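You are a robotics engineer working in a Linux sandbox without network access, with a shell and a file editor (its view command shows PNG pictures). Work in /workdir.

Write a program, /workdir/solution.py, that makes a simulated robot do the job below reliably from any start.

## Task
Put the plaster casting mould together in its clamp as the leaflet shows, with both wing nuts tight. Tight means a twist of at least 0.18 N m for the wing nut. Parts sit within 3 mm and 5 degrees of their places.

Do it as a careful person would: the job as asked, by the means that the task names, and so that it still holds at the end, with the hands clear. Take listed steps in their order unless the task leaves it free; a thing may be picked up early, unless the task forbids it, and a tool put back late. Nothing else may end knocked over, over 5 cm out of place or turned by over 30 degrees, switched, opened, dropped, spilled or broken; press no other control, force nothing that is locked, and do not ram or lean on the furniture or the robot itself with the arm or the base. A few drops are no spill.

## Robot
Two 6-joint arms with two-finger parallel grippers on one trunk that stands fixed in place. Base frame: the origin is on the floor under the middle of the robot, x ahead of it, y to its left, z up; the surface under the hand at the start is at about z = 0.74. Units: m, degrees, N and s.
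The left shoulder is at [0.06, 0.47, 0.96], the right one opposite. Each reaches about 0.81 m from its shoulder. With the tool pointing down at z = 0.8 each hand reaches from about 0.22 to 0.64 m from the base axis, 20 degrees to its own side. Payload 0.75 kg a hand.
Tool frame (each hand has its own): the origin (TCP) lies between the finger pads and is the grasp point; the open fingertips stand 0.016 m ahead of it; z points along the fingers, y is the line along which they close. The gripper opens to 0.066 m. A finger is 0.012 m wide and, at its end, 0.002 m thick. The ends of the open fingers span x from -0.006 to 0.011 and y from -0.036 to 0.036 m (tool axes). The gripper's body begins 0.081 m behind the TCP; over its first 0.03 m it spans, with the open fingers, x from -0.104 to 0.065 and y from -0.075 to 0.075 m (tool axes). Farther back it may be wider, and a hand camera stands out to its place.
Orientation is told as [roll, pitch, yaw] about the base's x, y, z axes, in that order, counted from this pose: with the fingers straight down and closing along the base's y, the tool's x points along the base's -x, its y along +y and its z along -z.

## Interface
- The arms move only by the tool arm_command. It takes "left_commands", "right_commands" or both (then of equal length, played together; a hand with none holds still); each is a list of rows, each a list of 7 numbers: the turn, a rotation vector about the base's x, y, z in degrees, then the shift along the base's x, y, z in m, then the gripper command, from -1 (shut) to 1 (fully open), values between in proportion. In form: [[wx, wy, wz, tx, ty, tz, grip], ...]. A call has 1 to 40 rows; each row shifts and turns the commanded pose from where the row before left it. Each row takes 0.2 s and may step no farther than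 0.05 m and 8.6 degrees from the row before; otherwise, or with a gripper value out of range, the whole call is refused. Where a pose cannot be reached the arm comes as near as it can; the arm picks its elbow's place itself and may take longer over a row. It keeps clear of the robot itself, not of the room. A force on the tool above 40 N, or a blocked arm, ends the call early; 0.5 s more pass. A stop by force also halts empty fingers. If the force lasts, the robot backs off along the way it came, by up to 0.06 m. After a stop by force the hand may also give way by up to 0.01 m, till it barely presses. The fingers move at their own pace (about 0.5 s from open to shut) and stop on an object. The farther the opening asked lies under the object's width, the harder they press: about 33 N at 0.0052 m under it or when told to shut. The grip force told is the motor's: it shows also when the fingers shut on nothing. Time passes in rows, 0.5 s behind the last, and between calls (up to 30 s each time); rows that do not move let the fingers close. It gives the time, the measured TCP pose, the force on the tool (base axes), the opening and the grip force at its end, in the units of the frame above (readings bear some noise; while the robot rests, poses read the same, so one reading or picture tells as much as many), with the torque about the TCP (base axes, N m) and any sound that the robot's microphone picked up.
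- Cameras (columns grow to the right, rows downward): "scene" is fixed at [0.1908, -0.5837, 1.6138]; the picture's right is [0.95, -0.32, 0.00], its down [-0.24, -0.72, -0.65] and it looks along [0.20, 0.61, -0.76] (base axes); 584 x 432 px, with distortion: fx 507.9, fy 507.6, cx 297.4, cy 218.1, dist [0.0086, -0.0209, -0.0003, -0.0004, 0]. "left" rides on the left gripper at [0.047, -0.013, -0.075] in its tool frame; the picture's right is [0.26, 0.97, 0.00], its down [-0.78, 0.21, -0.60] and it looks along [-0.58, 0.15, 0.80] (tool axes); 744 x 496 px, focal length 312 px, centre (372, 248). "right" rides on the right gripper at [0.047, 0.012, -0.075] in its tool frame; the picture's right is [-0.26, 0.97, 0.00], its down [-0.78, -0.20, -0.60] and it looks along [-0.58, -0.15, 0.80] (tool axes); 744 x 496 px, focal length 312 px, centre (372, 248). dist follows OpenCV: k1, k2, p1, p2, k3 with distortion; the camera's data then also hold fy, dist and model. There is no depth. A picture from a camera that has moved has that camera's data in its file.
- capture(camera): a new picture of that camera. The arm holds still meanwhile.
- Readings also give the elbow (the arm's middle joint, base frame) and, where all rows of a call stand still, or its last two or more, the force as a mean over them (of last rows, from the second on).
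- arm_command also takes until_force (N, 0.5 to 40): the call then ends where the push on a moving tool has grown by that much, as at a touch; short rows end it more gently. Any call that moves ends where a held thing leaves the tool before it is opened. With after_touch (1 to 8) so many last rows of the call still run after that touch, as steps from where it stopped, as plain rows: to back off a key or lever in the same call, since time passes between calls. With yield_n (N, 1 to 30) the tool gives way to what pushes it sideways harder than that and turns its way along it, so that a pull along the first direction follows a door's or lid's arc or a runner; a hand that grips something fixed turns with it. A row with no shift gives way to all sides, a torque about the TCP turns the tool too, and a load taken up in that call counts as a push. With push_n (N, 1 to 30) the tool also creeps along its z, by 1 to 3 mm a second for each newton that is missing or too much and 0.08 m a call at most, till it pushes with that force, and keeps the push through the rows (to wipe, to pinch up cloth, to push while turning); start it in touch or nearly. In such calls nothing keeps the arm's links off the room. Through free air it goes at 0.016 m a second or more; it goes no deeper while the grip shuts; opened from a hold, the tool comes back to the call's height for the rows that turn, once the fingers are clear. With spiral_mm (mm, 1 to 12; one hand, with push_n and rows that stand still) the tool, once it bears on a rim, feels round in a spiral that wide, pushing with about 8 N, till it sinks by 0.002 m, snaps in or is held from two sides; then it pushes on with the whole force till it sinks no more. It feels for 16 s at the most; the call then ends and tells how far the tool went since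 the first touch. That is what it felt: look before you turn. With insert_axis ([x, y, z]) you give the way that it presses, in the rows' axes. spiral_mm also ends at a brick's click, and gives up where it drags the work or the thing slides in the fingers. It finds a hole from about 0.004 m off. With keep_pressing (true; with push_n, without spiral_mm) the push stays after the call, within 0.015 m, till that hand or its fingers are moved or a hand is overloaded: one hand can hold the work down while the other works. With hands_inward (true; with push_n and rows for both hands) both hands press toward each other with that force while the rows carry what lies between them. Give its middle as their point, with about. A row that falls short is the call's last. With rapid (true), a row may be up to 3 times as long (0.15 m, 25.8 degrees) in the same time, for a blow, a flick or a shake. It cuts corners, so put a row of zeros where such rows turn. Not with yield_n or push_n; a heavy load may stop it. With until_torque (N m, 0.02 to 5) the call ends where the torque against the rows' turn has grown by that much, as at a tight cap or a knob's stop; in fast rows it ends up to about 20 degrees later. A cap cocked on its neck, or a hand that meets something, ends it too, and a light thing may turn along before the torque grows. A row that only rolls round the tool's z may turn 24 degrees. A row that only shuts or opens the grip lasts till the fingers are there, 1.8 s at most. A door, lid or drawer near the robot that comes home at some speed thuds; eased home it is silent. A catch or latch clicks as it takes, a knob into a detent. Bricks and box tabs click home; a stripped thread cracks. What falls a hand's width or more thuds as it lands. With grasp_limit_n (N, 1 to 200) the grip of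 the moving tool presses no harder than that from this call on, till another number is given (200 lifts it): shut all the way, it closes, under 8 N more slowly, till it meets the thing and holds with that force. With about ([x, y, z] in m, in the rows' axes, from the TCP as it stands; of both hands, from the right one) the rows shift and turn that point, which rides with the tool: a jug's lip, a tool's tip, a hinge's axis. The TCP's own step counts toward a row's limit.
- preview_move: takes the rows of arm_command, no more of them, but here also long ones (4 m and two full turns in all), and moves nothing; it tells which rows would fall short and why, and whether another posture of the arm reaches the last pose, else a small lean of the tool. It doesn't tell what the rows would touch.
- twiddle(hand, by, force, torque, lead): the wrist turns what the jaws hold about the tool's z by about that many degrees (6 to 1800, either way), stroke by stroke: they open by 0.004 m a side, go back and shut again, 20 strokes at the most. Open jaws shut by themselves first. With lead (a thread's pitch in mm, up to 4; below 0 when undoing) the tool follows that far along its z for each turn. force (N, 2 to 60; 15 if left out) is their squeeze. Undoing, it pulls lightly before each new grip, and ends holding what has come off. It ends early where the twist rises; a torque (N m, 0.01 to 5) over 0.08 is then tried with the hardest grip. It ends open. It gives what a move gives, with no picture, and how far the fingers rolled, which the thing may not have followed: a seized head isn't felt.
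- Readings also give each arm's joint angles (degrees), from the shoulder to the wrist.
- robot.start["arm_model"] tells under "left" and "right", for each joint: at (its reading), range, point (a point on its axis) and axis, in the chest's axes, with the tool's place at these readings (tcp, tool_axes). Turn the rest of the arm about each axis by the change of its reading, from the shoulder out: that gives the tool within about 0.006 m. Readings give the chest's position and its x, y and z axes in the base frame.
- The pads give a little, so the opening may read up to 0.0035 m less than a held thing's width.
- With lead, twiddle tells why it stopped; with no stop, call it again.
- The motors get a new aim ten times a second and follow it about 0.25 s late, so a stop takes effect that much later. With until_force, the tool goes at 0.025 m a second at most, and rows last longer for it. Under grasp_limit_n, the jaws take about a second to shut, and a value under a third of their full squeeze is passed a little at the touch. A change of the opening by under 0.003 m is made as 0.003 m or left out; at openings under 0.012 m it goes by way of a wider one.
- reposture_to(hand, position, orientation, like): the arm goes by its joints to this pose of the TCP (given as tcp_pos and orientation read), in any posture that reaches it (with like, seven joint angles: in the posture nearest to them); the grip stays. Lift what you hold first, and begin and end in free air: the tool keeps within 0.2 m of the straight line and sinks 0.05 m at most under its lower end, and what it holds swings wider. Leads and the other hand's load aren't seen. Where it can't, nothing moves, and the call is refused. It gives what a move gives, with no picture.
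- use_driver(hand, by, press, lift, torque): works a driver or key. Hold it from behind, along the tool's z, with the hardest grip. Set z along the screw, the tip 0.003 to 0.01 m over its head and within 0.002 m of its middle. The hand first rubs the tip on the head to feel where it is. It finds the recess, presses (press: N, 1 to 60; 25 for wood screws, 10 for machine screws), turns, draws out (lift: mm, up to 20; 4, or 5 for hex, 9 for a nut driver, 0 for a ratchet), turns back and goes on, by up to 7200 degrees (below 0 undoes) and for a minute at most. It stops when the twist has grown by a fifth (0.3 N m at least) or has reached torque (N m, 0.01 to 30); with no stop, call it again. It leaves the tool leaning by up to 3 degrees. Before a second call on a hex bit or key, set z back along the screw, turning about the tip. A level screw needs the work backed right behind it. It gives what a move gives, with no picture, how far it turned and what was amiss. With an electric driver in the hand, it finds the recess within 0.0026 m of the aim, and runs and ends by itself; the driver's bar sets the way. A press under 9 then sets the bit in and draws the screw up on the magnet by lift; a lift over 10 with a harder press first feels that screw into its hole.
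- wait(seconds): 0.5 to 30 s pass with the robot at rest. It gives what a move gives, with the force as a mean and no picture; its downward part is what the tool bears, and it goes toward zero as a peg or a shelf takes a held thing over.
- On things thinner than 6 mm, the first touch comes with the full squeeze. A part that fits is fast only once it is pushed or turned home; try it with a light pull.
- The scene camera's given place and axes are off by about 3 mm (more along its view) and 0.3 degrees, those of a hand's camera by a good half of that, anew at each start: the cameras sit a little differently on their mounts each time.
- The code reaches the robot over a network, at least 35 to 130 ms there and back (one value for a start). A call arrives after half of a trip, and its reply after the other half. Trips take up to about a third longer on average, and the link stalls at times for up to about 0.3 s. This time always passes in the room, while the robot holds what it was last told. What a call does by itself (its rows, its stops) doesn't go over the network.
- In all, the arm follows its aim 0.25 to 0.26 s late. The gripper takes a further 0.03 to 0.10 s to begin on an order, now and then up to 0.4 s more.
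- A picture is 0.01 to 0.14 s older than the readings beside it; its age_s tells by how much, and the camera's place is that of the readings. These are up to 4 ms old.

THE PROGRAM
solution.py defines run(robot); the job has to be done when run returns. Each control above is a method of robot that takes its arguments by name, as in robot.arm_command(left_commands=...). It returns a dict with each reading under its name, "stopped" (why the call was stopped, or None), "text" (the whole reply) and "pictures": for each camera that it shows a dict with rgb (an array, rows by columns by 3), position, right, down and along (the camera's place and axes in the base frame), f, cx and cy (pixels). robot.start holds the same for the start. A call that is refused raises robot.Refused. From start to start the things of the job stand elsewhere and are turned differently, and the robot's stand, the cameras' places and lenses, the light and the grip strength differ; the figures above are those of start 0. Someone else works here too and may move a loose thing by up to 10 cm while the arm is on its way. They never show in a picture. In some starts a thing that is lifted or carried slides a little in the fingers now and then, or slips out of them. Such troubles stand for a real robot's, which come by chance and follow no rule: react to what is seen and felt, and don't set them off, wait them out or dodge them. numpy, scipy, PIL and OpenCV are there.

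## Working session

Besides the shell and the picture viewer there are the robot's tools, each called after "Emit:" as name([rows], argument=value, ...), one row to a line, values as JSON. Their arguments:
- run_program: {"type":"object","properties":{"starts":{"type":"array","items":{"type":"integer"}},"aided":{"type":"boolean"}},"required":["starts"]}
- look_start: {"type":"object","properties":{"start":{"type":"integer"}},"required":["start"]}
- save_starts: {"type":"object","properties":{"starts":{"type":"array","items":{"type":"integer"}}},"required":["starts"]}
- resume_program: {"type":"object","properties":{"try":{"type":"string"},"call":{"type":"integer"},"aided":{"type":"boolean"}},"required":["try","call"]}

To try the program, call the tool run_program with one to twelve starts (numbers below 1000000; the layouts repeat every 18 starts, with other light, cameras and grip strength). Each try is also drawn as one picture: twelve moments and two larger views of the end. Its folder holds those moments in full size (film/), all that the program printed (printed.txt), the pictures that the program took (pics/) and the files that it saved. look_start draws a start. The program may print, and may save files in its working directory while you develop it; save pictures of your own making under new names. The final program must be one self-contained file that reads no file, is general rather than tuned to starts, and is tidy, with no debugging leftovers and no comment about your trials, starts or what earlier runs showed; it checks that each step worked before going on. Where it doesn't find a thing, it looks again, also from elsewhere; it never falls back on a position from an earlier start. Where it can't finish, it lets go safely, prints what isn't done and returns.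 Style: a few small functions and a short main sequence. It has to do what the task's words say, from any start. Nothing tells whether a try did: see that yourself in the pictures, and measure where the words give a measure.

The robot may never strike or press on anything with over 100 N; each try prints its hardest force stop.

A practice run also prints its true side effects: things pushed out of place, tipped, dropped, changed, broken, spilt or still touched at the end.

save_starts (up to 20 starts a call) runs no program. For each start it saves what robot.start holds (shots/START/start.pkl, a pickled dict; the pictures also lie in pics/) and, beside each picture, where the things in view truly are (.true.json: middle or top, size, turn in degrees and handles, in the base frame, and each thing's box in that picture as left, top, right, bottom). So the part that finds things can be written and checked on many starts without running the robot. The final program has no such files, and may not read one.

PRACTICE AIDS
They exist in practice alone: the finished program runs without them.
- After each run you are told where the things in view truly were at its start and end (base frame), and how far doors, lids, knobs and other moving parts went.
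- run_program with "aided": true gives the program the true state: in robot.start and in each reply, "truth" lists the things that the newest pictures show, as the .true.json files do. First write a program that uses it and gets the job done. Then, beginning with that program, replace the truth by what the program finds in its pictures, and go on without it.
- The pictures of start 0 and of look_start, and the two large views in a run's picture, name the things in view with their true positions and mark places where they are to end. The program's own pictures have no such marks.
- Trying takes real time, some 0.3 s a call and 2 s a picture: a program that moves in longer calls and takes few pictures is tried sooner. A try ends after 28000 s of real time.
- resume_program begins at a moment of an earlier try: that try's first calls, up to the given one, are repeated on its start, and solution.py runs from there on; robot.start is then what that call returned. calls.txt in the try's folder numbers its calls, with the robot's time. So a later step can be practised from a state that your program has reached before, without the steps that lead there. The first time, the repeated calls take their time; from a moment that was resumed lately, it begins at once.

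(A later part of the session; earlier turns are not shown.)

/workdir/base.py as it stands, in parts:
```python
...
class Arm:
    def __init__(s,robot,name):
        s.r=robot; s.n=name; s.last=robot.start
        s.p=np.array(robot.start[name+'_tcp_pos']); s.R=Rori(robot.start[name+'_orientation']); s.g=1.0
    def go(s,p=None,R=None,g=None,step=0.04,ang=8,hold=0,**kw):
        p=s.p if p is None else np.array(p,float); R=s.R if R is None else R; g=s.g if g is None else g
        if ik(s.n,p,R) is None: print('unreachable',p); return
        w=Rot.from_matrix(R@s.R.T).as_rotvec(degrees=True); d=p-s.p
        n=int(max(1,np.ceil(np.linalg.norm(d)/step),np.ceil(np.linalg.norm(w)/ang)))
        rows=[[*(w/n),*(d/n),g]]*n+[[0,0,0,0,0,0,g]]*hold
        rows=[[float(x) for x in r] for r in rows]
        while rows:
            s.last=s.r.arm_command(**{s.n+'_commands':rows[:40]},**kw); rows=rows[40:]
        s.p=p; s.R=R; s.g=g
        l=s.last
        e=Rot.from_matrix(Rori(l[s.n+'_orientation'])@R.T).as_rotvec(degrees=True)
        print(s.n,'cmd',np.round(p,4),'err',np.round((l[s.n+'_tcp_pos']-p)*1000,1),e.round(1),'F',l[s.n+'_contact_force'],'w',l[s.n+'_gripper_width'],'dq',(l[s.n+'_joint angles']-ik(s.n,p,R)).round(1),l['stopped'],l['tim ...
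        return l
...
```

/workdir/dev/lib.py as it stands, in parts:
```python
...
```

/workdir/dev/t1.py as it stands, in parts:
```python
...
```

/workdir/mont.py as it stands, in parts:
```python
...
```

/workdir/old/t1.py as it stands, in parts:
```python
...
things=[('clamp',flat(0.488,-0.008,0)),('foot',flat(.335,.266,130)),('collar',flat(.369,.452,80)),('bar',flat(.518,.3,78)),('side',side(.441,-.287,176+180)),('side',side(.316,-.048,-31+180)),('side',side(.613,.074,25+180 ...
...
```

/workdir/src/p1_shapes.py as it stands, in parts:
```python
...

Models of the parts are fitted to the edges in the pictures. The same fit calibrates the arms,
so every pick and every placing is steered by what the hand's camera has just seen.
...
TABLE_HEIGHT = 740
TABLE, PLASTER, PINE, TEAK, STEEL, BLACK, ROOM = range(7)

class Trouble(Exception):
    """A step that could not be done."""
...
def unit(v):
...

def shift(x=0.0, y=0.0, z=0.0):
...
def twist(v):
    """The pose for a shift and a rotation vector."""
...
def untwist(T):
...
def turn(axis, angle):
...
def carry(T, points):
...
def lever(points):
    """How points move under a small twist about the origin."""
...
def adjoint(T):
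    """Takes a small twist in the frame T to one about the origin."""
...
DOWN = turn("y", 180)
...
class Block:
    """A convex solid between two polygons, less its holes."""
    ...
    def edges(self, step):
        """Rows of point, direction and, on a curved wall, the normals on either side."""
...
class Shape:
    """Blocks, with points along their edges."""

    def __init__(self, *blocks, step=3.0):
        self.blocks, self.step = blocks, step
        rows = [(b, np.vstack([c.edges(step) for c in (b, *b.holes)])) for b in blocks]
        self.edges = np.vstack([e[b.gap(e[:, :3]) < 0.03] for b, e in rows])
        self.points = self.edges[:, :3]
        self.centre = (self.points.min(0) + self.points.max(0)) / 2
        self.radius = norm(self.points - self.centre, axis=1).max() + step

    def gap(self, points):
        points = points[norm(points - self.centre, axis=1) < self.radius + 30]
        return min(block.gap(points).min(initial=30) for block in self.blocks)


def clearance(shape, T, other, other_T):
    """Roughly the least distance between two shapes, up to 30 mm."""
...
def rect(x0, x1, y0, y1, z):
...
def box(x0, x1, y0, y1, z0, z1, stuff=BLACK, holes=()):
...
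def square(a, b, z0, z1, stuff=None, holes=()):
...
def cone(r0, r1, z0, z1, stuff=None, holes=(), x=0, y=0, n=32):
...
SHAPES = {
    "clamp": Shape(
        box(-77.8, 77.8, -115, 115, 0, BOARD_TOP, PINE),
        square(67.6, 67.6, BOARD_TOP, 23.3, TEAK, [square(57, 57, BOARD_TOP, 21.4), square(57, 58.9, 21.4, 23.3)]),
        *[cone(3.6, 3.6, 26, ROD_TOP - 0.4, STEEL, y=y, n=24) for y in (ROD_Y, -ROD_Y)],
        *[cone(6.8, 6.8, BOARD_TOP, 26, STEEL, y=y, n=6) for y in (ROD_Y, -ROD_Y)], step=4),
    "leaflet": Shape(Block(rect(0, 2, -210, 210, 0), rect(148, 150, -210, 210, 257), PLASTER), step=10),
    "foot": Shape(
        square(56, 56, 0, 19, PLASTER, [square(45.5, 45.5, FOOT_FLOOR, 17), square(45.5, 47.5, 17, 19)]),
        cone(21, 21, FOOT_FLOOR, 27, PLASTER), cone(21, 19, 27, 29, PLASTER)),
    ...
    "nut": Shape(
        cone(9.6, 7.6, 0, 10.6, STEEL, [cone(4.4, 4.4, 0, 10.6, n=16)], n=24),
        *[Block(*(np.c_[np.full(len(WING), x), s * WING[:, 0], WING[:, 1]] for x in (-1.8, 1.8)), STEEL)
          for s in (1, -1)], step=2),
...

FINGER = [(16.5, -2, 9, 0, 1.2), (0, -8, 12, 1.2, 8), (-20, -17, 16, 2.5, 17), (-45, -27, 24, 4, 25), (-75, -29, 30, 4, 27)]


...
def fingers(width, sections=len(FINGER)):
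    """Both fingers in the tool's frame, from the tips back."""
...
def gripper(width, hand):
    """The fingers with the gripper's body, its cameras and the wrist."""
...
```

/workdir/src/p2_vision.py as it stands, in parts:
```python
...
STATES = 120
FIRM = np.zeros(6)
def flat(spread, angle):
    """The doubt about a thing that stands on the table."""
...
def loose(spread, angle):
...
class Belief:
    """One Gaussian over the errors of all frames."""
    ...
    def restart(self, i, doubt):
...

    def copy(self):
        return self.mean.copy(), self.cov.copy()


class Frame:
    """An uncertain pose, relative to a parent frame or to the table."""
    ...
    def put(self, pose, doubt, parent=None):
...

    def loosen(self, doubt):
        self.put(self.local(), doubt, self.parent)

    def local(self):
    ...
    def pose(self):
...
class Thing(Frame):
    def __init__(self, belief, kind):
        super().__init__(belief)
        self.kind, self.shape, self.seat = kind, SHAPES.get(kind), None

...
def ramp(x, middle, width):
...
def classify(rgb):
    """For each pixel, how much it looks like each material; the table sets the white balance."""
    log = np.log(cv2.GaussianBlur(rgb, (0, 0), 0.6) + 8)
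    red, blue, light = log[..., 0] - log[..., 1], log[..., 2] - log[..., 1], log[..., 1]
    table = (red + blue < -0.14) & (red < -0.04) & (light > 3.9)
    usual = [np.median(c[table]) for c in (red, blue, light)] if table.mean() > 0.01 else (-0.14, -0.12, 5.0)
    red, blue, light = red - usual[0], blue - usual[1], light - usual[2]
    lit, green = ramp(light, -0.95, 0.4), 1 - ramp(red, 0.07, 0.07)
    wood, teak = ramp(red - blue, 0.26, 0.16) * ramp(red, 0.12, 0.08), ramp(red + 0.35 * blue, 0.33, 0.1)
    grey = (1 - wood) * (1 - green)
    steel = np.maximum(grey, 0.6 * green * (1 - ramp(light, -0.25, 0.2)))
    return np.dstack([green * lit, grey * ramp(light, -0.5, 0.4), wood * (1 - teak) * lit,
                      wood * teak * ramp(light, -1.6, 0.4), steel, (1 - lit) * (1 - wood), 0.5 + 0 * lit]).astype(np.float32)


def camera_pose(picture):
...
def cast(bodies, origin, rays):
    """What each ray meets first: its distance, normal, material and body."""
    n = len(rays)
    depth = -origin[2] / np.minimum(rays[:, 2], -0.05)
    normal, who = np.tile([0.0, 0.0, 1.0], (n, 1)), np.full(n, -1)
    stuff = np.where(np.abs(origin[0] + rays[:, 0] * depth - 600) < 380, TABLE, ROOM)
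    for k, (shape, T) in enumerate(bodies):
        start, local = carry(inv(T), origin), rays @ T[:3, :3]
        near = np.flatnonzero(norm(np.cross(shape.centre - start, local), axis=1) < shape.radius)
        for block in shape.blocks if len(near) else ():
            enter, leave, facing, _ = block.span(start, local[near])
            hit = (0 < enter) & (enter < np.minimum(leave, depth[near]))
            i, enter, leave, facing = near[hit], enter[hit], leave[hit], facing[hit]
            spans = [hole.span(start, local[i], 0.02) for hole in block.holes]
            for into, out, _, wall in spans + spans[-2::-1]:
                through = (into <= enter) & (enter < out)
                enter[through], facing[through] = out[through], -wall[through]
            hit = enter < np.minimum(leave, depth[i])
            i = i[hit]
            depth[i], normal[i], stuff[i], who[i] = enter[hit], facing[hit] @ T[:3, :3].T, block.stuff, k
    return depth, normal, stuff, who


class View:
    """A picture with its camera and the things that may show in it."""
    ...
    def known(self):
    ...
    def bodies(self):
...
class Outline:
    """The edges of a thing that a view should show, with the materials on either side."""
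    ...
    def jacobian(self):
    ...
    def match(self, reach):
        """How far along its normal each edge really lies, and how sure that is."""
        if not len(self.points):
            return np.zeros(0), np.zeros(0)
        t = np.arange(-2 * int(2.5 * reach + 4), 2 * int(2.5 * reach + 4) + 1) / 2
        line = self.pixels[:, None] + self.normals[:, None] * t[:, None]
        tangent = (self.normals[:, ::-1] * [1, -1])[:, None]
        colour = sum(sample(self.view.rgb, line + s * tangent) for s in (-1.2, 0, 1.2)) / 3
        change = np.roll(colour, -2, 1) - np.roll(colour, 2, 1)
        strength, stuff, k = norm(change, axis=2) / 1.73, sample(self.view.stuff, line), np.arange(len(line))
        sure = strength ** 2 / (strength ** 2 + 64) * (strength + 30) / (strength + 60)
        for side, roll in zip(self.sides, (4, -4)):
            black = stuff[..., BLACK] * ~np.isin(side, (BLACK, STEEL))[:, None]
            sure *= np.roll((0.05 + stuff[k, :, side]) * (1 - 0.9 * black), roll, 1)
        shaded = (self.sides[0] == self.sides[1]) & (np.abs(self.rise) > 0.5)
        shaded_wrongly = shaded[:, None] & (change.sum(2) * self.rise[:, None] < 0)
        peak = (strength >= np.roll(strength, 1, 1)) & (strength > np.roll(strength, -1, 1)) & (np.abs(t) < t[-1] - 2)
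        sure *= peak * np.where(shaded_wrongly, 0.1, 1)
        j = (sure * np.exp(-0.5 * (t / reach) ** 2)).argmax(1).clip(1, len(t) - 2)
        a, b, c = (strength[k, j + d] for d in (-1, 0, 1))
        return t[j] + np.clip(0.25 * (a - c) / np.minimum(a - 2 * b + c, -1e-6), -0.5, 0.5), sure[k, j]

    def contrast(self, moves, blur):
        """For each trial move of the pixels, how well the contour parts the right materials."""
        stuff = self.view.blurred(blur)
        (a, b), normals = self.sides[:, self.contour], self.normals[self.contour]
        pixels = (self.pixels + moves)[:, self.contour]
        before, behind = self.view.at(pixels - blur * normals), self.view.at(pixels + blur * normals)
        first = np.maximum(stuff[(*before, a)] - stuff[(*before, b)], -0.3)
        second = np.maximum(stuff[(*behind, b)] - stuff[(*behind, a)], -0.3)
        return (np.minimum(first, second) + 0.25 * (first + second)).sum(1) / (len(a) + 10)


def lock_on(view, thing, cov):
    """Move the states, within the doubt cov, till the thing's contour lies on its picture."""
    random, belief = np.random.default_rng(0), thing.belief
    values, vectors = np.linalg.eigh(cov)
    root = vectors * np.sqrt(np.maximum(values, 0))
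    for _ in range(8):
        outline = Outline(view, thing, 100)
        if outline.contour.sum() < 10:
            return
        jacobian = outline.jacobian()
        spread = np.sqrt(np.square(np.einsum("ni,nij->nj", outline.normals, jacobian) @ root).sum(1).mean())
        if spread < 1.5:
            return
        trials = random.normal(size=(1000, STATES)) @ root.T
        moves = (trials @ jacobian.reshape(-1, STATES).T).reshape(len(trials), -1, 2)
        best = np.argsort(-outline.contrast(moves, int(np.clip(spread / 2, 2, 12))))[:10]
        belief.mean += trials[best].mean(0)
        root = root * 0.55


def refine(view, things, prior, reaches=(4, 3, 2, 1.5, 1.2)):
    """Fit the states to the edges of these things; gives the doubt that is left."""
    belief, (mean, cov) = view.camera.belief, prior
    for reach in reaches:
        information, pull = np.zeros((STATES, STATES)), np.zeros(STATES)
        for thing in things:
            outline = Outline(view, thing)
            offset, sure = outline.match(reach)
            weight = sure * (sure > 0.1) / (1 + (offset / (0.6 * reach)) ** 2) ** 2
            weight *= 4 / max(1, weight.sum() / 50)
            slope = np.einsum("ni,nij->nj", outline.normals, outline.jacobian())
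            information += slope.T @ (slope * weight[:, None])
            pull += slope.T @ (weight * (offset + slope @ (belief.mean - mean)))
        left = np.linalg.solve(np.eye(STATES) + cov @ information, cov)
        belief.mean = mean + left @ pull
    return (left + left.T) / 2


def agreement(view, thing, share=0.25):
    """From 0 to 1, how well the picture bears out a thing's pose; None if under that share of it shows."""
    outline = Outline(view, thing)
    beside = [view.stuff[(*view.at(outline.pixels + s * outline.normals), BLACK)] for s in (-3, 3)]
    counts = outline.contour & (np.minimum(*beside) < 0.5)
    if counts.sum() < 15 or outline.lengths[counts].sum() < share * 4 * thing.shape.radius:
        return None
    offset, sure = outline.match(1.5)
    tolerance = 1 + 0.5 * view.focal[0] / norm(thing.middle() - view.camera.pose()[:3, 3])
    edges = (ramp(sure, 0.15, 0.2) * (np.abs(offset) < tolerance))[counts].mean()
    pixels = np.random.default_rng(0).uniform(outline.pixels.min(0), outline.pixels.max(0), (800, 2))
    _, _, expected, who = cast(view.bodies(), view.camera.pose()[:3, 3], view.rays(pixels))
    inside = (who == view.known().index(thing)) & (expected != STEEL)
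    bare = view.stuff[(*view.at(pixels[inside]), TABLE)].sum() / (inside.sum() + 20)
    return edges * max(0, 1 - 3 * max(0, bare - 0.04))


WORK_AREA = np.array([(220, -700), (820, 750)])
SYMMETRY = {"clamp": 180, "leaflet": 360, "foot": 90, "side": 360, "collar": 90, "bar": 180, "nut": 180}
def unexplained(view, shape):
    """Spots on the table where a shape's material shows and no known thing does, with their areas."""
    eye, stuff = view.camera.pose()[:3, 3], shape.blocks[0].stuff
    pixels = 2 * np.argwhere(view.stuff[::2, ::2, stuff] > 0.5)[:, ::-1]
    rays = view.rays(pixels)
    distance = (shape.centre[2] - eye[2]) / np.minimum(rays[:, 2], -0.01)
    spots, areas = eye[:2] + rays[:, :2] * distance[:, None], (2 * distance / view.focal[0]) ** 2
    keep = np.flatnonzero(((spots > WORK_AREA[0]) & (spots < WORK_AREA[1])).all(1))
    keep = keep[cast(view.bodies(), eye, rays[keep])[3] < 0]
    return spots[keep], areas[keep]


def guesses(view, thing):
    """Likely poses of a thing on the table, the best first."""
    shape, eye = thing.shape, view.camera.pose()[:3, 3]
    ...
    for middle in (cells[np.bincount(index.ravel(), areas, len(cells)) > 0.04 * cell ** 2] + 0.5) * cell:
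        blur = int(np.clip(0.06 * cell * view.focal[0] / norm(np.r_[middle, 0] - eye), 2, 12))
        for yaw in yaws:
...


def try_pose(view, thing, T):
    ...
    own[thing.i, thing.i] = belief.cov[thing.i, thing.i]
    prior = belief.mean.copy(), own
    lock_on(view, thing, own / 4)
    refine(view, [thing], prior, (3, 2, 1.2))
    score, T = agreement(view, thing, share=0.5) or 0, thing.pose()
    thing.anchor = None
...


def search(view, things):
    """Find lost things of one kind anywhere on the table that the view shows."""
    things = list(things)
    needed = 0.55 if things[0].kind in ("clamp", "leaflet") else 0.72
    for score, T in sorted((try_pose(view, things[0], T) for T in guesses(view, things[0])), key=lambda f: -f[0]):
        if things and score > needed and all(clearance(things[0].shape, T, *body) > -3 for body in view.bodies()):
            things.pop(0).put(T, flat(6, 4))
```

View /tmp/a.png

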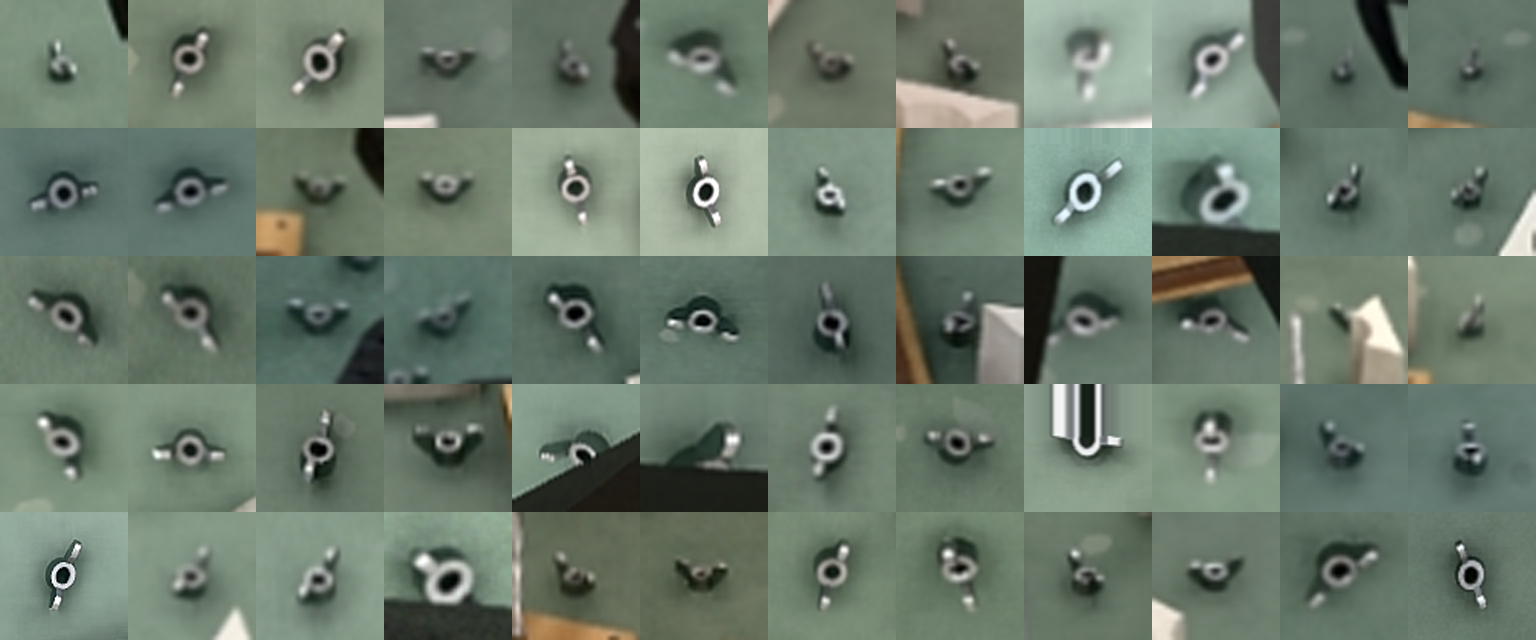

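```bash
cd /workdir; python - <<'E'
s=open('src/p1_shapes.py').read()
s=s.replace("TABLE, PLASTER, PINE, TEAK, STEEL, BLACK, ROOM = range(7)","TABLE, PLASTER, PINE, TEAK, STEEL, SHADE, BLACK, ROOM = range(8)")
s=s.replace('''    "leaflet": Shape(Block(rect(0, 2, -210, 210, 0), rect(148, 150, -210, 210, 257), PLASTER), step=10),''','''    "leaflet": Shape(
        Block(rect(0, 2, -210, 210, 0), rect(148, 150, -210, 210, 257), PLASTER),
        Block(rect(0, 200, -210, 210, 0), rect(148, 200, -210, 210, 257)), step=10),''')
s=s.replace('''    """Blocks, with points along their edges."""''','''    """Blocks, with points along their edges. A block of no material only marks room to keep out of."""''')
s=s.replace("for c in (b, *b.holes)])) for b in blocks]","for c in (b, *b.holes)])) for b in blocks if b.stuff is not None]")
s=s.replace("cone(9.6, 7.6, 0, 10.6, STEEL,","cone(9.6, 7.6, 0, 10.6, SHADE,").replace("for x in (-1.8, 1.8)), STEEL)","for x in (-1.8, 1.8)), SHADE)")
open('src/p1_shapes.py','w').write(s)
s=open('src/p2_vision.py').read()
s=s.replace('''    steel = np.maximum(grey, 0.6 * green * (1 - ramp(light, -0.25, 0.2)))
''','''    steel = (1 - wood) * np.maximum((1 - green) * ramp(light, -0.3, 0.3), ramp(light, 0.3, 0.2))
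    shade = 1 - ramp(light, -0.3, 0.3)
''').replace("steel, (1 - lit) * (1 - wood), 0.5 + 0 * lit]).astype(np.float32)","steel, shade, (1 - lit) * (1 - wood),\n                      np.full_like(lit, 0.5)]).astype(np.float32)")
s=s.replace("        for block in shape.blocks if len(near) else ():\n","        for block in (b for b in shape.blocks if len(near) and b.stuff is not None):\n")
s=s.replace('''    return depth, normal, stuff, who
''','''    stuff[(stuff == SHADE) & (normal[:, 2] > 0.7)] = STEEL
    return depth, normal, stuff, who
''')
s=s.replace("~np.isin(side, (BLACK, STEEL))","~np.isin(side, (BLACK, SHADE))")
s=s.replace('''        first = np.maximum(stuff[(*before, a)] - stuff[(*before, b)], -0.3)
        second = np.maximum(stuff[(*behind, b)] - stuff[(*behind, a)], -0.3)
        return (np.minimum(first, second) + 0.25 * (first + second)).sum(1) / (len(a) + 10)
''','''        right, wrong = (stuff[(*before, i)] * stuff[(*behind, j)] for i, j in ((a, b), (b, a)))
        return (right - wrong).sum(1) / (len(a) + 10)
''')
s=s.replace("(expected != STEEL)","(expected != SHADE) & (expected != STEEL)")
s=s.replace("np.clip(0.06 * cell * view.focal[0] / norm(np.r_[middle, 0] - eye), 2, 12)","np.clip(0.06 * cell * view.focal[0] / norm(np.r_[middle, 0] - eye), 1, 12)")
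s=s.replace("int(np.clip(spread / 2, 2, 12))","int(np.clip(spread / 2, 1, 12))")
s=s.replace('''    eye, stuff = view.camera.pose()[:3, 3], shape.blocks[0].stuff
    pixels = 2 * np.argwhere(view.stuff[::2, ::2, stuff] > 0.5)[:, ::-1]
''','''    eye, shows = view.camera.pose()[:3, 3], view.stuff[..., shape.blocks[0].stuff] > 0.5
    if shape is SHAPES["nut"]:
        _, blobs, stats, _ = cv2.connectedComponentsWithStats(shows.astype(np.uint8))
        shows &= stats[blobs, cv2.CC_STAT_AREA] < (50 * view.focal[0] / eye[2]) ** 2
    pixels = 2 * np.argwhere(shows[::2, ::2])[:, ::-1]
''')
s=s.replace('''        if things and score > needed and all(clearance(things[0].shape, T, *body) > -3 for body in view.bodies()):
            things.pop(0).put(T, flat(6, 4))
''','''        if things and score > needed and all(apart(things[0].shape, T, *body) for body in view.bodies()):
            things.pop(0).put(T, flat(6, 4))
''')
s=s.replace('''def search(view''','''def apart(shape, T, other, other_T):
    return clearance(shape, T, other, other_T) > -3 and norm(carry(T, shape.centre) - carry(other_T, other.centre)) > 18


def search(view''')
open('src/p2_vision.py','w').write(s)
E
cd dev; python t1.py 0 1 2 3 4 5 6 7 8 > /tmp/o1 & cd /workdir/dev; python t1.py 9 10 11 12 13 14 15 16 17 >/tmp/o2; wait; cat /tmp/o1 /tmp/o2
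```

```text
0 clamp 0.75/0 1.7s | leaflet 0.74/0 2.9s | collar -- 1.1s | foot -- 1.3s | bar -- 0.2s | side 0.99/6 0.99/8 0.99/8 0.92/8 5.7s | nut 0.87/9 0.82/8 2.2s
1 clamp 0.76/0 2.0s | leaflet 0.82/0 3.4s | collar 0.96/10 0.7s | foot 0.82/8 0.8s | bar -- 0.7s | side 0.99/6 0.98/3 0.95/5 0.94/5 4.1s | nut 0.81/4 -- 3.6s
2 clamp 0.87/0 1.1s | leaflet 0.74/0 2.5s | collar 1.00/3 1.0s | foot 1.00/4 1.0s | bar 0.98/4 0.6s | side 0.95/6 0.95/5 0.99/7 0.78/6 4.1s | nut 0.76/5 -- 2.2s
3 clamp 0.62/0 0.9s | leaflet 0.76/0 2.1s | collar 1.00/5 1.0s | foot 0.84/6 1.3s | bar 0.89/5 0.4s | side 1.00/6 0.94/4 -- -- 5.0s | nut 0.83/5 -- 2.2s
4 clamp 0.83/0 1.1s | leaflet 0.79/0 2.5s | collar 1.00/3 1.2s | foot 0.78/3 1.4s | bar 0.93/3 0.8s | side 1.00/3 0.98/3 0.87/3 -- 6.1s | nut 0.77/4 -- 1.5s
5 clamp 0.78/0 1.2s | leaflet 0.83/0 3.0s | collar 1.00/6 1.3s | foot -- 1.4s | bar 0.93/6 0.5s | side 0.99/6 0.98/7 0.97/8 0.88/10 7.4s | nut -- -- 1.9s
6 clamp 0.86/0 1.1s | leaflet 0.75/0 2.8s | collar 0.74/224 1.1s | foot -- 1.2s | bar 0.90/6 0.4s | side 0.98/7 0.94/8 0.90/8 -- 6.0s | nut 0.89/7 0.79/5 2.6s
7 clamp 0.88/0 1.8s | leaflet 0.82/0 2.6s | collar -- 1.0s | foot 0.99/5 1.3s | bar 0.87/6 1.2s | side 0.97/4 0.87/5 0.96/5 0.89/5 6.2s | nut -- -- 3.1s
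8 clamp 0.85/0 1.3s | leaflet 0.61/0 3.2s | collar 0.76/15 1.2s | foot 0.94/12 1.4s | bar -- 0.4s | side 1.00/11 0.99/11 0.98/10 0.74/13 6.0s | nut -- -- 3.1s
9 clamp 0.78/0 1.5s | leaflet 0.72/0 3.2s | collar 0.74/4 1.4s | foot 0.93/4 1.6s | bar 0.90/3 0.6s | side 0.86/3 -- -- -- 4.8s | nut 0.82/3 -- 2.4s
10 clamp 0.89/0 1.7s | leaflet 0.73/0 2.9s | collar 0.93/19 1.1s | foot 1.00/18 1.3s | bar 0.90/17 0.4s | side 0.98/12 0.98/11 0.97/10 0.94/8 4.1s | nut 0.86/9 -- 2.8s
11 clamp 0.82/0 1.6s | leaflet 0.76/0 2.9s | collar 0.89/8 1.7s | foot 1.00/9 1.7s | bar -- 0.7s | side 0.99/19 0.96/12 0.94/12 0.93/15 5.2s | nut -- -- 2.5s
12 clamp 0.92/0 1.6s | leaflet 0.77/0 2.8s | collar -- 1.0s | foot 0.89/14 1.3s | bar 0.83/14 0.5s | side 0.99/9 0.97/9 0.97/10 0.95/8 5.2s | nut 0.86/11 0.73/7 3.0s
13 clamp 0.56/0 1.2s | leaflet 0.66/0 2.6s | collar 0.99/5 1.2s | foot -- 1.5s | bar 0.85/6 0.5s | side 0.99/5 0.99/6 0.97/7 0.91/6 5.2s | nut 0.85/7 -- 2.1s
14 clamp 0.79/0 1.2s | leaflet 0.69/0 3.6s | collar 1.00/16 1.7s | foot 0.88/17 1.5s | bar 0.93/19 0.9s | side 0.93/23 0.82/23 -- -- 6.4s | nut 0.76/20 -- 2.9s
15 clamp -- 1.5s | leaflet 0.64/0 2.4s | collar 0.94/6 1.2s | foot -- 1.1s | bar -- 0.2s | side 1.00/6 0.99/6 0.96/7 0.75/5 5.8s | nut 0.75/8 -- 1.9s
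16 clamp 0.86/0 1.8s | leaflet 0.84/0 3.3s | collar 1.00/5 1.2s | foot 1.00/4 1.5s | bar 0.90/5 0.7s | side 0.98/7 0.98/6 0.95/5 0.84/6 5.4s | nut 0.85/6 0.75/5 4.2s
17 clamp 0.88/0 2.3s | leaflet 0.81/0 2.5s | collar 0.82/5 1.1s | foot 1.00/4 1.2s | bar 0.87/6 0.7s | side 1.00/4 0.99/5 0.97/7 0.95/7 4.2s | nut 0.80/4 0.72/6 3.2s
```

```bash
cd /workdir; cat > src/p3_arm.py <<'E'


# ---------------------------------------------------------------- the arms

SHOULDER = {"left": np.array([60, 470, 220]), "right": np.array([60, -470, 220])}
SIGNS = {"left": np.array([-1, 1, 1, -1, 1, -1]), "right": np.ones(6)}
LINKS = [(0, 0, 0), (0, 0, 0), (60, 0, 300), (300, 0, 0), (0, 0, 0), (0, 0, 0)]
JOINT_AXES = "zyyxyx"
UPPER_ARM, FOREARM, HAND, REACH = np.hypot(60, 300), 300, 199.7, 596
LIMITS = np.array([(-120, -80, 20, -165, 12, -168), (120, 67, 165, 165, 122, 168)])
FRICTION = np.array([0.2, 0.6, 0.15, 0.15, 0.1, 0.1])
WIDEST = 66


def links(hand, q):
    """The frames of the six joints and of the tool."""
    frames = [shift(*SHOULDER[hand])]
    for link, axis, angle in zip(LINKS, JOINT_AXES, SIGNS[hand] * q - [0, 0, 90, 0, 0, 0]):
        frames.append(frames[-1] @ shift(*link) @ turn(axis, angle))
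    return frames[1:] + [frames[-1] @ turn("y", 90) @ shift(z=HAND)]


def wrist(hand, T):
    return T[..., :3, 3] - HAND * T[..., :3, 2] - SHOULDER[hand]


def joints(hand, T):
    """The joint angles for one tool pose or for many."""
    w = wrist(hand, T)
    d = np.minimum(norm(w, axis=-1), UPPER_ARM + FOREARM - 1)
    swing, rise = np.arctan2(w[..., 1], w[..., 0]), np.arctan2(w[..., 2], norm(w[..., :2], axis=-1))
    upper, lower = (np.arccos((a * a + d * d - b * b) / (2 * a * d)) for a, b in ((UPPER_ARM, FOREARM), (FOREARM, UPPER_ARM)))
    shoulder, pitch = np.arctan2(300, 60) - rise - upper, lower - rise
    x = np.stack([np.cos(swing) * np.cos(pitch), np.sin(swing) * np.cos(pitch), -np.sin(pitch)], -1)
    y = np.stack([-np.sin(swing), np.cos(swing), 0 * swing], -1)
    M = np.stack([x, y, np.cross(x, y)], -2) @ T[..., :3, :3]
    angles = [swing, shoulder, pitch + np.pi / 2 - shoulder, np.arctan2(M[..., 1, 2], -M[..., 2, 2]),
              np.arccos(M[..., 0, 2].clip(-1, 1)), np.arctan2(M[..., 0, 1], -M[..., 0, 0])]
    return SIGNS[hand] * np.degrees(np.stack(angles, -1))


def between(A, B, steps):
    """Poses along the straight way from A to B."""
    return [A @ twist(untwist(inv(A) @ B) * (k + 1) / steps) for k in range(steps)]


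class Linkage(Frame):
    """Where the joint readings put the tool; its states are the errors of those readings."""

    def __init__(self, belief, hand):
        super().__init__(belief)
        self.hand, self.q = hand, None
        belief.restart(self.i, np.array([1, 1, 2, 2, 2, 2.5]))

    def frames(self):
        return links(self.hand, self.q + self.belief.mean[self.i])

    def pose(self):
        return self.frames()[-1]

    def sway(self):
        sway = np.zeros((6, STATES))
        columns = [adjoint(T)[:, 3 + "xyz".index(axis)] for T, axis in zip(self.frames(), JOINT_AXES)]
        sway[:, self.i] = np.array(columns).T * SIGNS[self.hand]
        return sway


class Arm:
    """Moves one tool to true poses, making up for friction and for the errors of the readings."""

    def __init__(self, robot, belief, hand):
        self.robot, self.hand, self.load = robot, hand, None
        self.linkage = Linkage(belief, hand)
        self.tool = Frame(belief).put(np.eye(4), FIRM, self.linkage)
        self.fingers = Thing(belief, "fingers").put(np.eye(4), FIRM, self.tool)
        self.read(robot.start)
        self.mount = inv(links(hand, self.linkage.q)[-1]) @ camera_pose(robot.start["pictures"][hand])
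        self.camera = Frame(belief).put(self.mount, loose(1.8, 0.2), self.tool)
        self.command, self.heading, self.opening = self.linkage.q, np.zeros(6), WIDEST

    def read(self, reply):
        T = shift(*(1000 * np.array(reply[self.hand + "_tcp_pos"]) - [0, 0, TABLE_HEIGHT]))
        roll, pitch, yaw = reply[self.hand + "_orientation"]
        self.linkage.q = joints(self.hand, T @ turn("z", yaw) @ turn("y", pitch) @ turn("x", roll) @ DOWN)
        self.width, self.reply = 1000 * reply[self.hand + "_gripper_width"], reply
        self.fingers.shape = fingers(round(self.width, 1))

    def aim(self, T):
        """The joint readings at which the tool truly is at T."""
        return joints(self.hand, T @ inv(self.tool.local())) - self.linkage.belief.mean[self.linkage.i]

    def true(self, q):
        return links(self.hand, q + self.linkage.belief.mean[self.linkage.i])[-1] @ self.tool.local()

    def reaches(self, T):
        q = self.aim(T)
        return (norm(wrist(self.hand, T), axis=-1) <= REACH + 0.5) & ((q > LIMITS[0]) & (q < LIMITS[1])).all(-1)

    def within_reach(self, T):
        """T, drawn level toward the shoulder as far as needed."""
        w = wrist(self.hand, T)
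        excess = max(0, norm(w[:2]) - np.sqrt(max(0, (REACH - 2) ** 2 - w[2] ** 2)))
        return shift(*(-excess * unit(w[:2]))) @ T

    def rows(self, goal, pace):
        """Rows that take the command to the joint angles goal."""
        for count in range(1, 400):
            poses = [links(self.hand, q)[-1] for q in np.linspace(self.command, goal, count + 1)]
            steps = np.array([np.r_[untwist(B @ inv(A))[3:], (B - A)[:3, 3] / 1000] for A, B in zip(poses, poses[1:])])
            roll_only = np.allclose(goal[:5], self.command[:5])
            if (norm(steps[:, :3], axis=1).max() <= pace * (23 if roll_only else 8.4)
                    and norm(steps[:, 3:], axis=1).max() <= pace * 0.048):
                break
        self.command = goal
        return [[*map(float, step), self.opening * 2 / WIDEST - 1] for step in steps]

    def send(self, rows, **options):
        for k in range(0, len(rows), 40):
            self.read(self.robot.arm_command(**{self.hand + "_commands": rows[k:k + 40]}, **options))
            if self.reply["stopped"] or np.abs(self.command - self.linkage.q).max() > 8 and k + 40 >= len(rows):
                self.command, self.heading = self.linkage.q, np.zeros(6)
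                return False
        return True

    def follow(self, path, pace=0.8):
        """Pass through a list of joint readings; a joint that turns back first takes up its friction."""
        rows, at = [], self.linkage.q
        for q in path:
            heading = np.where(np.abs(q - at) > 0.08, np.sign(q - at), self.heading)
            goal = self.command + q - at + FRICTION * (heading - self.heading)
            rows += self.rows(np.maximum(goal, [-175, -104, 15, -174, 5, -174]).clip(None, [175, 69.5, 177, 174, 125.5, 174]), pace)
            at, self.heading = q, heading
        return self.send(rows)

    def slide(self, goal, step=12):
        """Go straight to a pose."""
        start = self.tool.pose()
        steps = int(1 + norm((goal - start)[:3, 3]) // step)
        return self.follow([self.aim(T) for T in between(start, goal, steps)])

    def miss(self, goal, point):
        return carry(goal, point) - carry(self.tool.pose(), point)

    def correct(self, goal, point):
        """One step that brings a point of the tool to where goal has it; the wrist does the fine part."""
        step = self.aim(goal) - self.linkage.q
        step[:3] *= np.abs(step[:3]) > (0.25, 0.15, 0.4)
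        slope = lever(carry(self.tool.pose(), point)) @ self.linkage.sway()[:, self.linkage.i]
        weighted = slope[:, 3:5].T * [1, 1, 0.1]
        left = self.miss(goal, point) - slope @ step
        step[3:5] += np.linalg.solve(weighted @ slope[:, 3:5] + 0.2 * np.eye(2), weighted @ left).clip(-1.5, 1.5)
        self.follow([self.linkage.q + step])

    def settle(self, goal, point=np.zeros(3), tolerance=0.8):
        for _ in range(10):
            angle = norm(untwist(inv(goal) @ self.tool.pose())[3:])
            if norm(self.miss(goal, point) * [1, 1, 0.5]) < tolerance and angle < 1.5 + tolerance:
                return True
            self.correct(goal, point)
        return False

    def grip(self, opening):
        self.opening = float(opening)
        self.send(self.rows(self.command, 1) * 2)
E
cat > src/p4_cell.py <<'E'


# ---------------------------------------------------------------- looking and moving about

KINDS = ["clamp", "leaflet", "foot", "collar", "bar", "side", "side", "side", "side", "nut", "nut"]
PARKED = np.array([35, -35, 95, 0, 110, 0])


class Cell:
    """The robot and everything that it knows of its table."""

    def __init__(self, robot):
        self.robot, self.belief = robot, Belief()
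        self.things = [Thing(self.belief, kind) for kind in KINDS]
        self.clamp = self.things[0]
        self.arms = [Arm(robot, self.belief, hand) for hand in SHOULDER]
        self.scene = Frame(self.belief).put(camera_pose(robot.start["pictures"]["scene"]), loose(3, 0.3))

    def capture(self, arm):
        if arm is None:
            return View(self.robot.capture(camera="scene")["pictures"]["scene"], self.scene, self.things)
        picture = self.robot.capture(camera=arm.hand)["pictures"][arm.hand]
        arm.linkage.q = joints(arm.hand, camera_pose(picture) @ inv(arm.mount))
        arm.tool.put(np.eye(4), loose(0.7, 0.15), arm.linkage)
        arm.linkage.drift(np.full(6, 0.06))
        return View(picture, arm.camera, self.things + [arm.fingers])

    def look(self, arm=None, seek=()):
        """Take a picture and bring what is known up to date; search it for lost things of the kinds in seek."""
        view = self.capture(arm)
        if arm and not arm.load:
            measure(view, arm.fingers)
        for thing in sorted(view.known(), key=lambda t: arm is None or t is not arm.load):
            if thing.kind in ("leaflet", "fingers"):
                continue
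            if thing.parent is None and thing is not self.clamp:
                thing.drift(flat(1.5, 1.5))
            thing.score = measure(view, thing)
            if thing.score is not None and thing.parent is None and thing is not self.clamp:
                thing.lost = thing.score < TRUSTED
        moved = {t.kind for t in self.things if t.lost and t.score is not None}
        for kind in sorted(moved | set(seek), key=KINDS.index):
            search(view, [t for t in self.things if t.kind == kind and t.lost])
        return view

    def obstacles(self, but=()):
        held = [arm.load for arm in self.arms]
        return [(t.shape, t.pose()) for t in self.things if t.anchor is not None and t not in held and t not in but]

    def room(self, arm, T, obstacles, width=None):
        """The least distance of the hand, with what it holds, from the obstacles."""
        moving = [(gripper(round(arm.width if width is None else width), arm.hand), T)]
        if arm.load:
            moving.append((arm.load.shape, T @ arm.load.local()))
        return min(clearance(*body, *obstacle) for body in moving for obstacle in obstacles + [TABLE_TOP])

    def way(self, arm, goal, level):
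        """Joint readings that lead up to a level, across and down to goal, with their distance from the ends."""
        legs = []
        for T in (arm.tool.pose(), goal):
            rise = max(0, level - T[2, 3])
            legs.append([arm.aim(T)] + [arm.aim(arm.within_reach(shift(z=z) @ T))
                                        for z in np.linspace(0, rise, 2 + int(rise // 25))[1:] if rise])
        a, b = legs[0][-1], legs[1][-1]
        count = 2 + int((np.abs(b - a) / [3.5, 3.5, 5, 7, 7, 7]).max())
        return legs[0][1:] + list(np.linspace(a, b, count))[1:] + legs[1][-2::-1]

    def travel(self, arm, goal, margin=22):
        """Go to a pose by the lowest way that is clear."""
        for other in self.arms:
            if other is not arm and not other.parked:
                self.park(other)
        obstacles, ends = self.obstacles(), [arm.tool.pose(), goal]
        tight = [self.room(arm, T, obstacles) - 2 for T in ends]

        def spare(q):
            T = arm.true(q)
            needed = min(margin, *(room + 0.12 * norm(untwist(inv(E) @ T)) for room, E in zip(tight, ends)))
            return self.room(arm, T, obstacles) - needed

        for level in (0, 90, 130, 170, 210, 250, 290, 340):
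            path = self.way(arm, goal, level)
            if all(spare(q) >= 0 for q in path):
                break
        arm.parked = False
        if not arm.follow(path, 0.65 if arm.load else 0.9):
            raise Trouble("the arm was stopped on its way")

    def park(self, arm):
        others = [other for other in self.arms if other is not arm]
        for other in others:
            other.parked, other.was = True, other.parked
        self.travel(arm, arm.true(PARKED))
        for other in others:
            other.parked = other.was
        arm.parked = True
E
python - <<'E'
s=open('/workdir/src/p2_vision.py').read()
s=s.replace('''    def loosen(self, doubt):
        self.put(self.local(), doubt, self.parent)
''','''    def drift(self, doubt):
        self.belief.cov[self.i, self.i] += np.diag(np.square(doubt))
''')
s=s.replace("self.kind, self.shape, self.seat = kind, SHAPES.get(kind), None","self.kind, self.shape = kind, SHAPES.get(kind)\n        self.lost, self.score, self.seat = True, None, None")
s=s.replace('''def refine(view, things, prior, reaches=(4, 3, 2, 1.5, 1.2)):
    """Fit the states to the edges of these things; gives the doubt that is left."""
    belief, (mean, cov) = view.camera.belief, prior
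    for reach in reaches:
        information, pull = np.zeros((STATES, STATES)), np.zeros(STATES)
        for thing in things:
            outline = Outline(view, thing)
            offset, sure = outline.match(reach)
            weight = sure * (sure > 0.1) / (1 + (offset / (0.6 * reach)) ** 2) ** 2
            weight *= 4 / max(1, weight.sum() / 50)
            slope = np.einsum("ni,nij->nj", outline.normals, outline.jacobian())
            information += slope.T @ (slope * weight[:, None])
            pull += slope.T @ (weight * (offset + slope @ (belief.mean - mean)))
        left = np.linalg.solve(np.eye(STATES) + cov @ information, cov)
        belief.mean = mean + left @ pull
    return (left + left.T) / 2
''','''def refine(view, thing, mean, cov, reaches=(4, 3, 2, 1.5, 1.2)):
    """Fit the states to the thing's edges and to what was believed before; gives the doubt that is left."""
    for reach in reaches:
        outline = Outline(view, thing)
        offset, sure = outline.match(reach)
        weight = sure * (sure > 0.1) / (1 + (offset / (0.6 * reach)) ** 2) ** 2
        weight *= 4 / max(1, weight.sum() / 50)
        slope = np.einsum("ni,nij->nj", outline.normals, outline.jacobian())
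        left = np.linalg.solve(np.eye(STATES) + cov @ slope.T @ (slope * weight[:, None]), cov)
        thing.belief.mean = mean + left @ slope.T @ (weight * (offset + slope @ (thing.belief.mean - mean)))
    return (left + left.T) / 2
''')
s=s.replace('''WORK_AREA =''','''TRUSTED = 0.5


def measure(view, thing):
    """Learn from a thing's edges, unless they disagree with the picture; gives the agreement."""
    belief = thing.belief
    if agreement(view, thing, share=0.1) is None:
        return None
    mean = belief.mean.copy()
    lock_on(view, thing, belief.cov)
    left = refine(view, thing, mean, belief.cov)
    score = agreement(view, thing)
    if (score or 0) >= TRUSTED:
        belief.cov = left
    else:
        belief.mean = mean
    return score


WORK_AREA =''',1)
s=s.replace('''    prior = belief.mean.copy(), own
    lock_on(view, thing, own / 4)
    refine(view, [thing], prior, (3, 2, 1.2))
''','''    mean = belief.mean.copy()
    lock_on(view, thing, own / 4)
    refine(view, thing, mean, own, (3, 2, 1.2))
''')
s=s.replace('''
    def copy(self):
        return self.mean.copy(), self.cov.copy()
''','')
s=s[:s.index('def search(view')]+'''def search(view, things):
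    """Find lost things of one kind on the table; those that stay lost keep the place where they were."""
    if not things:
        return
    first, before = things[0], [(t, None if t.anchor is None else t.pose()) for t in things]
    for thing in things:
        thing.put(None, FIRM)
    needed = 0.55 if first.kind in ("clamp", "leaflet") else 0.75
    for score, T in sorted((try_pose(view, first, T) for T in guesses(view, first)), key=lambda f: -f[0]):
        if before and score > needed and all(apart(first.shape, T, *body) for body in view.bodies()):
            before.sort(key=lambda b: 150 if b[1] is None else norm((b[1] - T)[:3, 3]))
            thing = before.pop(0)[0].put(T, flat(20, 4))
            thing.lost, thing.score = False, score if first.kind == "leaflet" else measure(view, thing)
    for thing, T in before:
        thing.put(T, flat(6, 4))
'''
open('/workdir/src/p2_vision.py','w').write(s)
s=open('/workdir/src/p1_shapes.py').read()
s=s.replace('''
FINGER = [''','''TABLE_TOP = Shape(box(-500, 1500, -1500, 1500, -50, 0, TABLE), step=1000), np.eye(4)
FINGER = [''')
open('/workdir/src/p1_shapes.py','w').write(s)
s=open('/workdir/src/p3_arm.py').read()
s=s.replace("self.robot, self.hand, self.load = robot, hand, None","self.robot, self.hand, self.load, self.parked = robot, hand, None, False")
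open('/workdir/src/p3_arm.py','w').write(s)
E
cat > dev/t3.py <<'E'
from lib import *
rng=np.random.default_rng(0)
for hand in SHOULDER:
    for k in range(3):
        q=rng.uniform(LIMITS[0],LIMITS[1]); print(q,joints(hand,links(hand,q)[-1])-q)
    for P in ([35,-35,95,0,110,0],[75,-35,95,0,110,0],[70,-20,95,0,100,0]): print(hand,P,[T[:3,3].round() for T in links(hand,np.array(P))[2:]])
st=pickle.load(open('/workdir/shots/0/start.pkl','rb'))
class R: start=st
c=Cell(R); print(c.arms[0].linkage.q,st['left_joint angles'],c.arms[1].linkage.q,st['right_joint angles'])
E
cd dev; python t3.py
```

```text
[  32.87  -40.34   25.94 -159.55  101.46  138.69] [-180.     43.58    0.    179.59  -13.87   -5.12]
[  25.59   27.24   98.83  143.57  101.74 -167.08] [ 0.  0. -0.  0.  0.  0.]
[  85.78  -75.06  125.8  -107.03  106.95   13.93] [-180.     14.76   -0.    188.48  -39.3  -111.99]
left [35, -35, 95, 0, 110, 0] [array([-41., 541., 500.]), array([172., 391., 650.]), array([172., 391., 650.]), array([172., 391., 650.]), array([201., 372., 453.])]
left [75, -35, 95, 0, 110, 0] [array([ 28., 589., 500.]), array([ 95., 338., 650.]), array([ 95., 338., 650.]), array([ 95., 338., 650.]), array([104., 304., 453.])]
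left [70, -20, 95, 0, 100, 0] [array([ 44., 513., 522.]), array([143., 241., 600.]), array([143., 241., 600.]), array([143., 241., 600.]), array([149., 225., 401.])]
[ -48.07  -17.86   24.11 -123.99   85.77   49.46] [180.     0.44  -0.   181.48  -7.11 -10.9 ]
[ 27.69 -23.6  164.6  158.68  87.41  50.55] [ 0. -0. -0.  0. -0.  0.]
[ 45.23 -22.83  39.59  73.09  69.79 -63.76] [-0.  0. -0.  0.  0.  0.]
right [35, -35, 95, 0, 110, 0] [array([ -41., -541.,  500.]), array([ 172., -391.,  650.]), array([ 172., -391.,  650.]), array([ 172., -391.,  650.]), array([ 201., -372.,  453.])]
right [75, -35, 95, 0, 110, 0] [array([  28., -589.,  500.]), array([  95., -338.,  650.]), array([  95., -338.,  650.]), array([  95., -338.,  650.]), array([ 104., -304.,  453.])]
right [70, -20, 95, 0, 100, 0] [array([  44., -513.,  522.]), array([ 143., -241.,  600.]), array([ 143., -241.,  600.]), array([ 143., -241.,  600.]), array([ 149., -225.,  401.])]
[41.05  9.34 86.75  0.06 85.05 40.84] [41.1, 9.5, 0.0, 86.6, 0.1, 85.2, 40.8] [53.29 22.47 67.83 -0.1  91.   52.98] [53.3, 22.5, 0.0, 67.8, -0.1, 91.0, 52.9]
```

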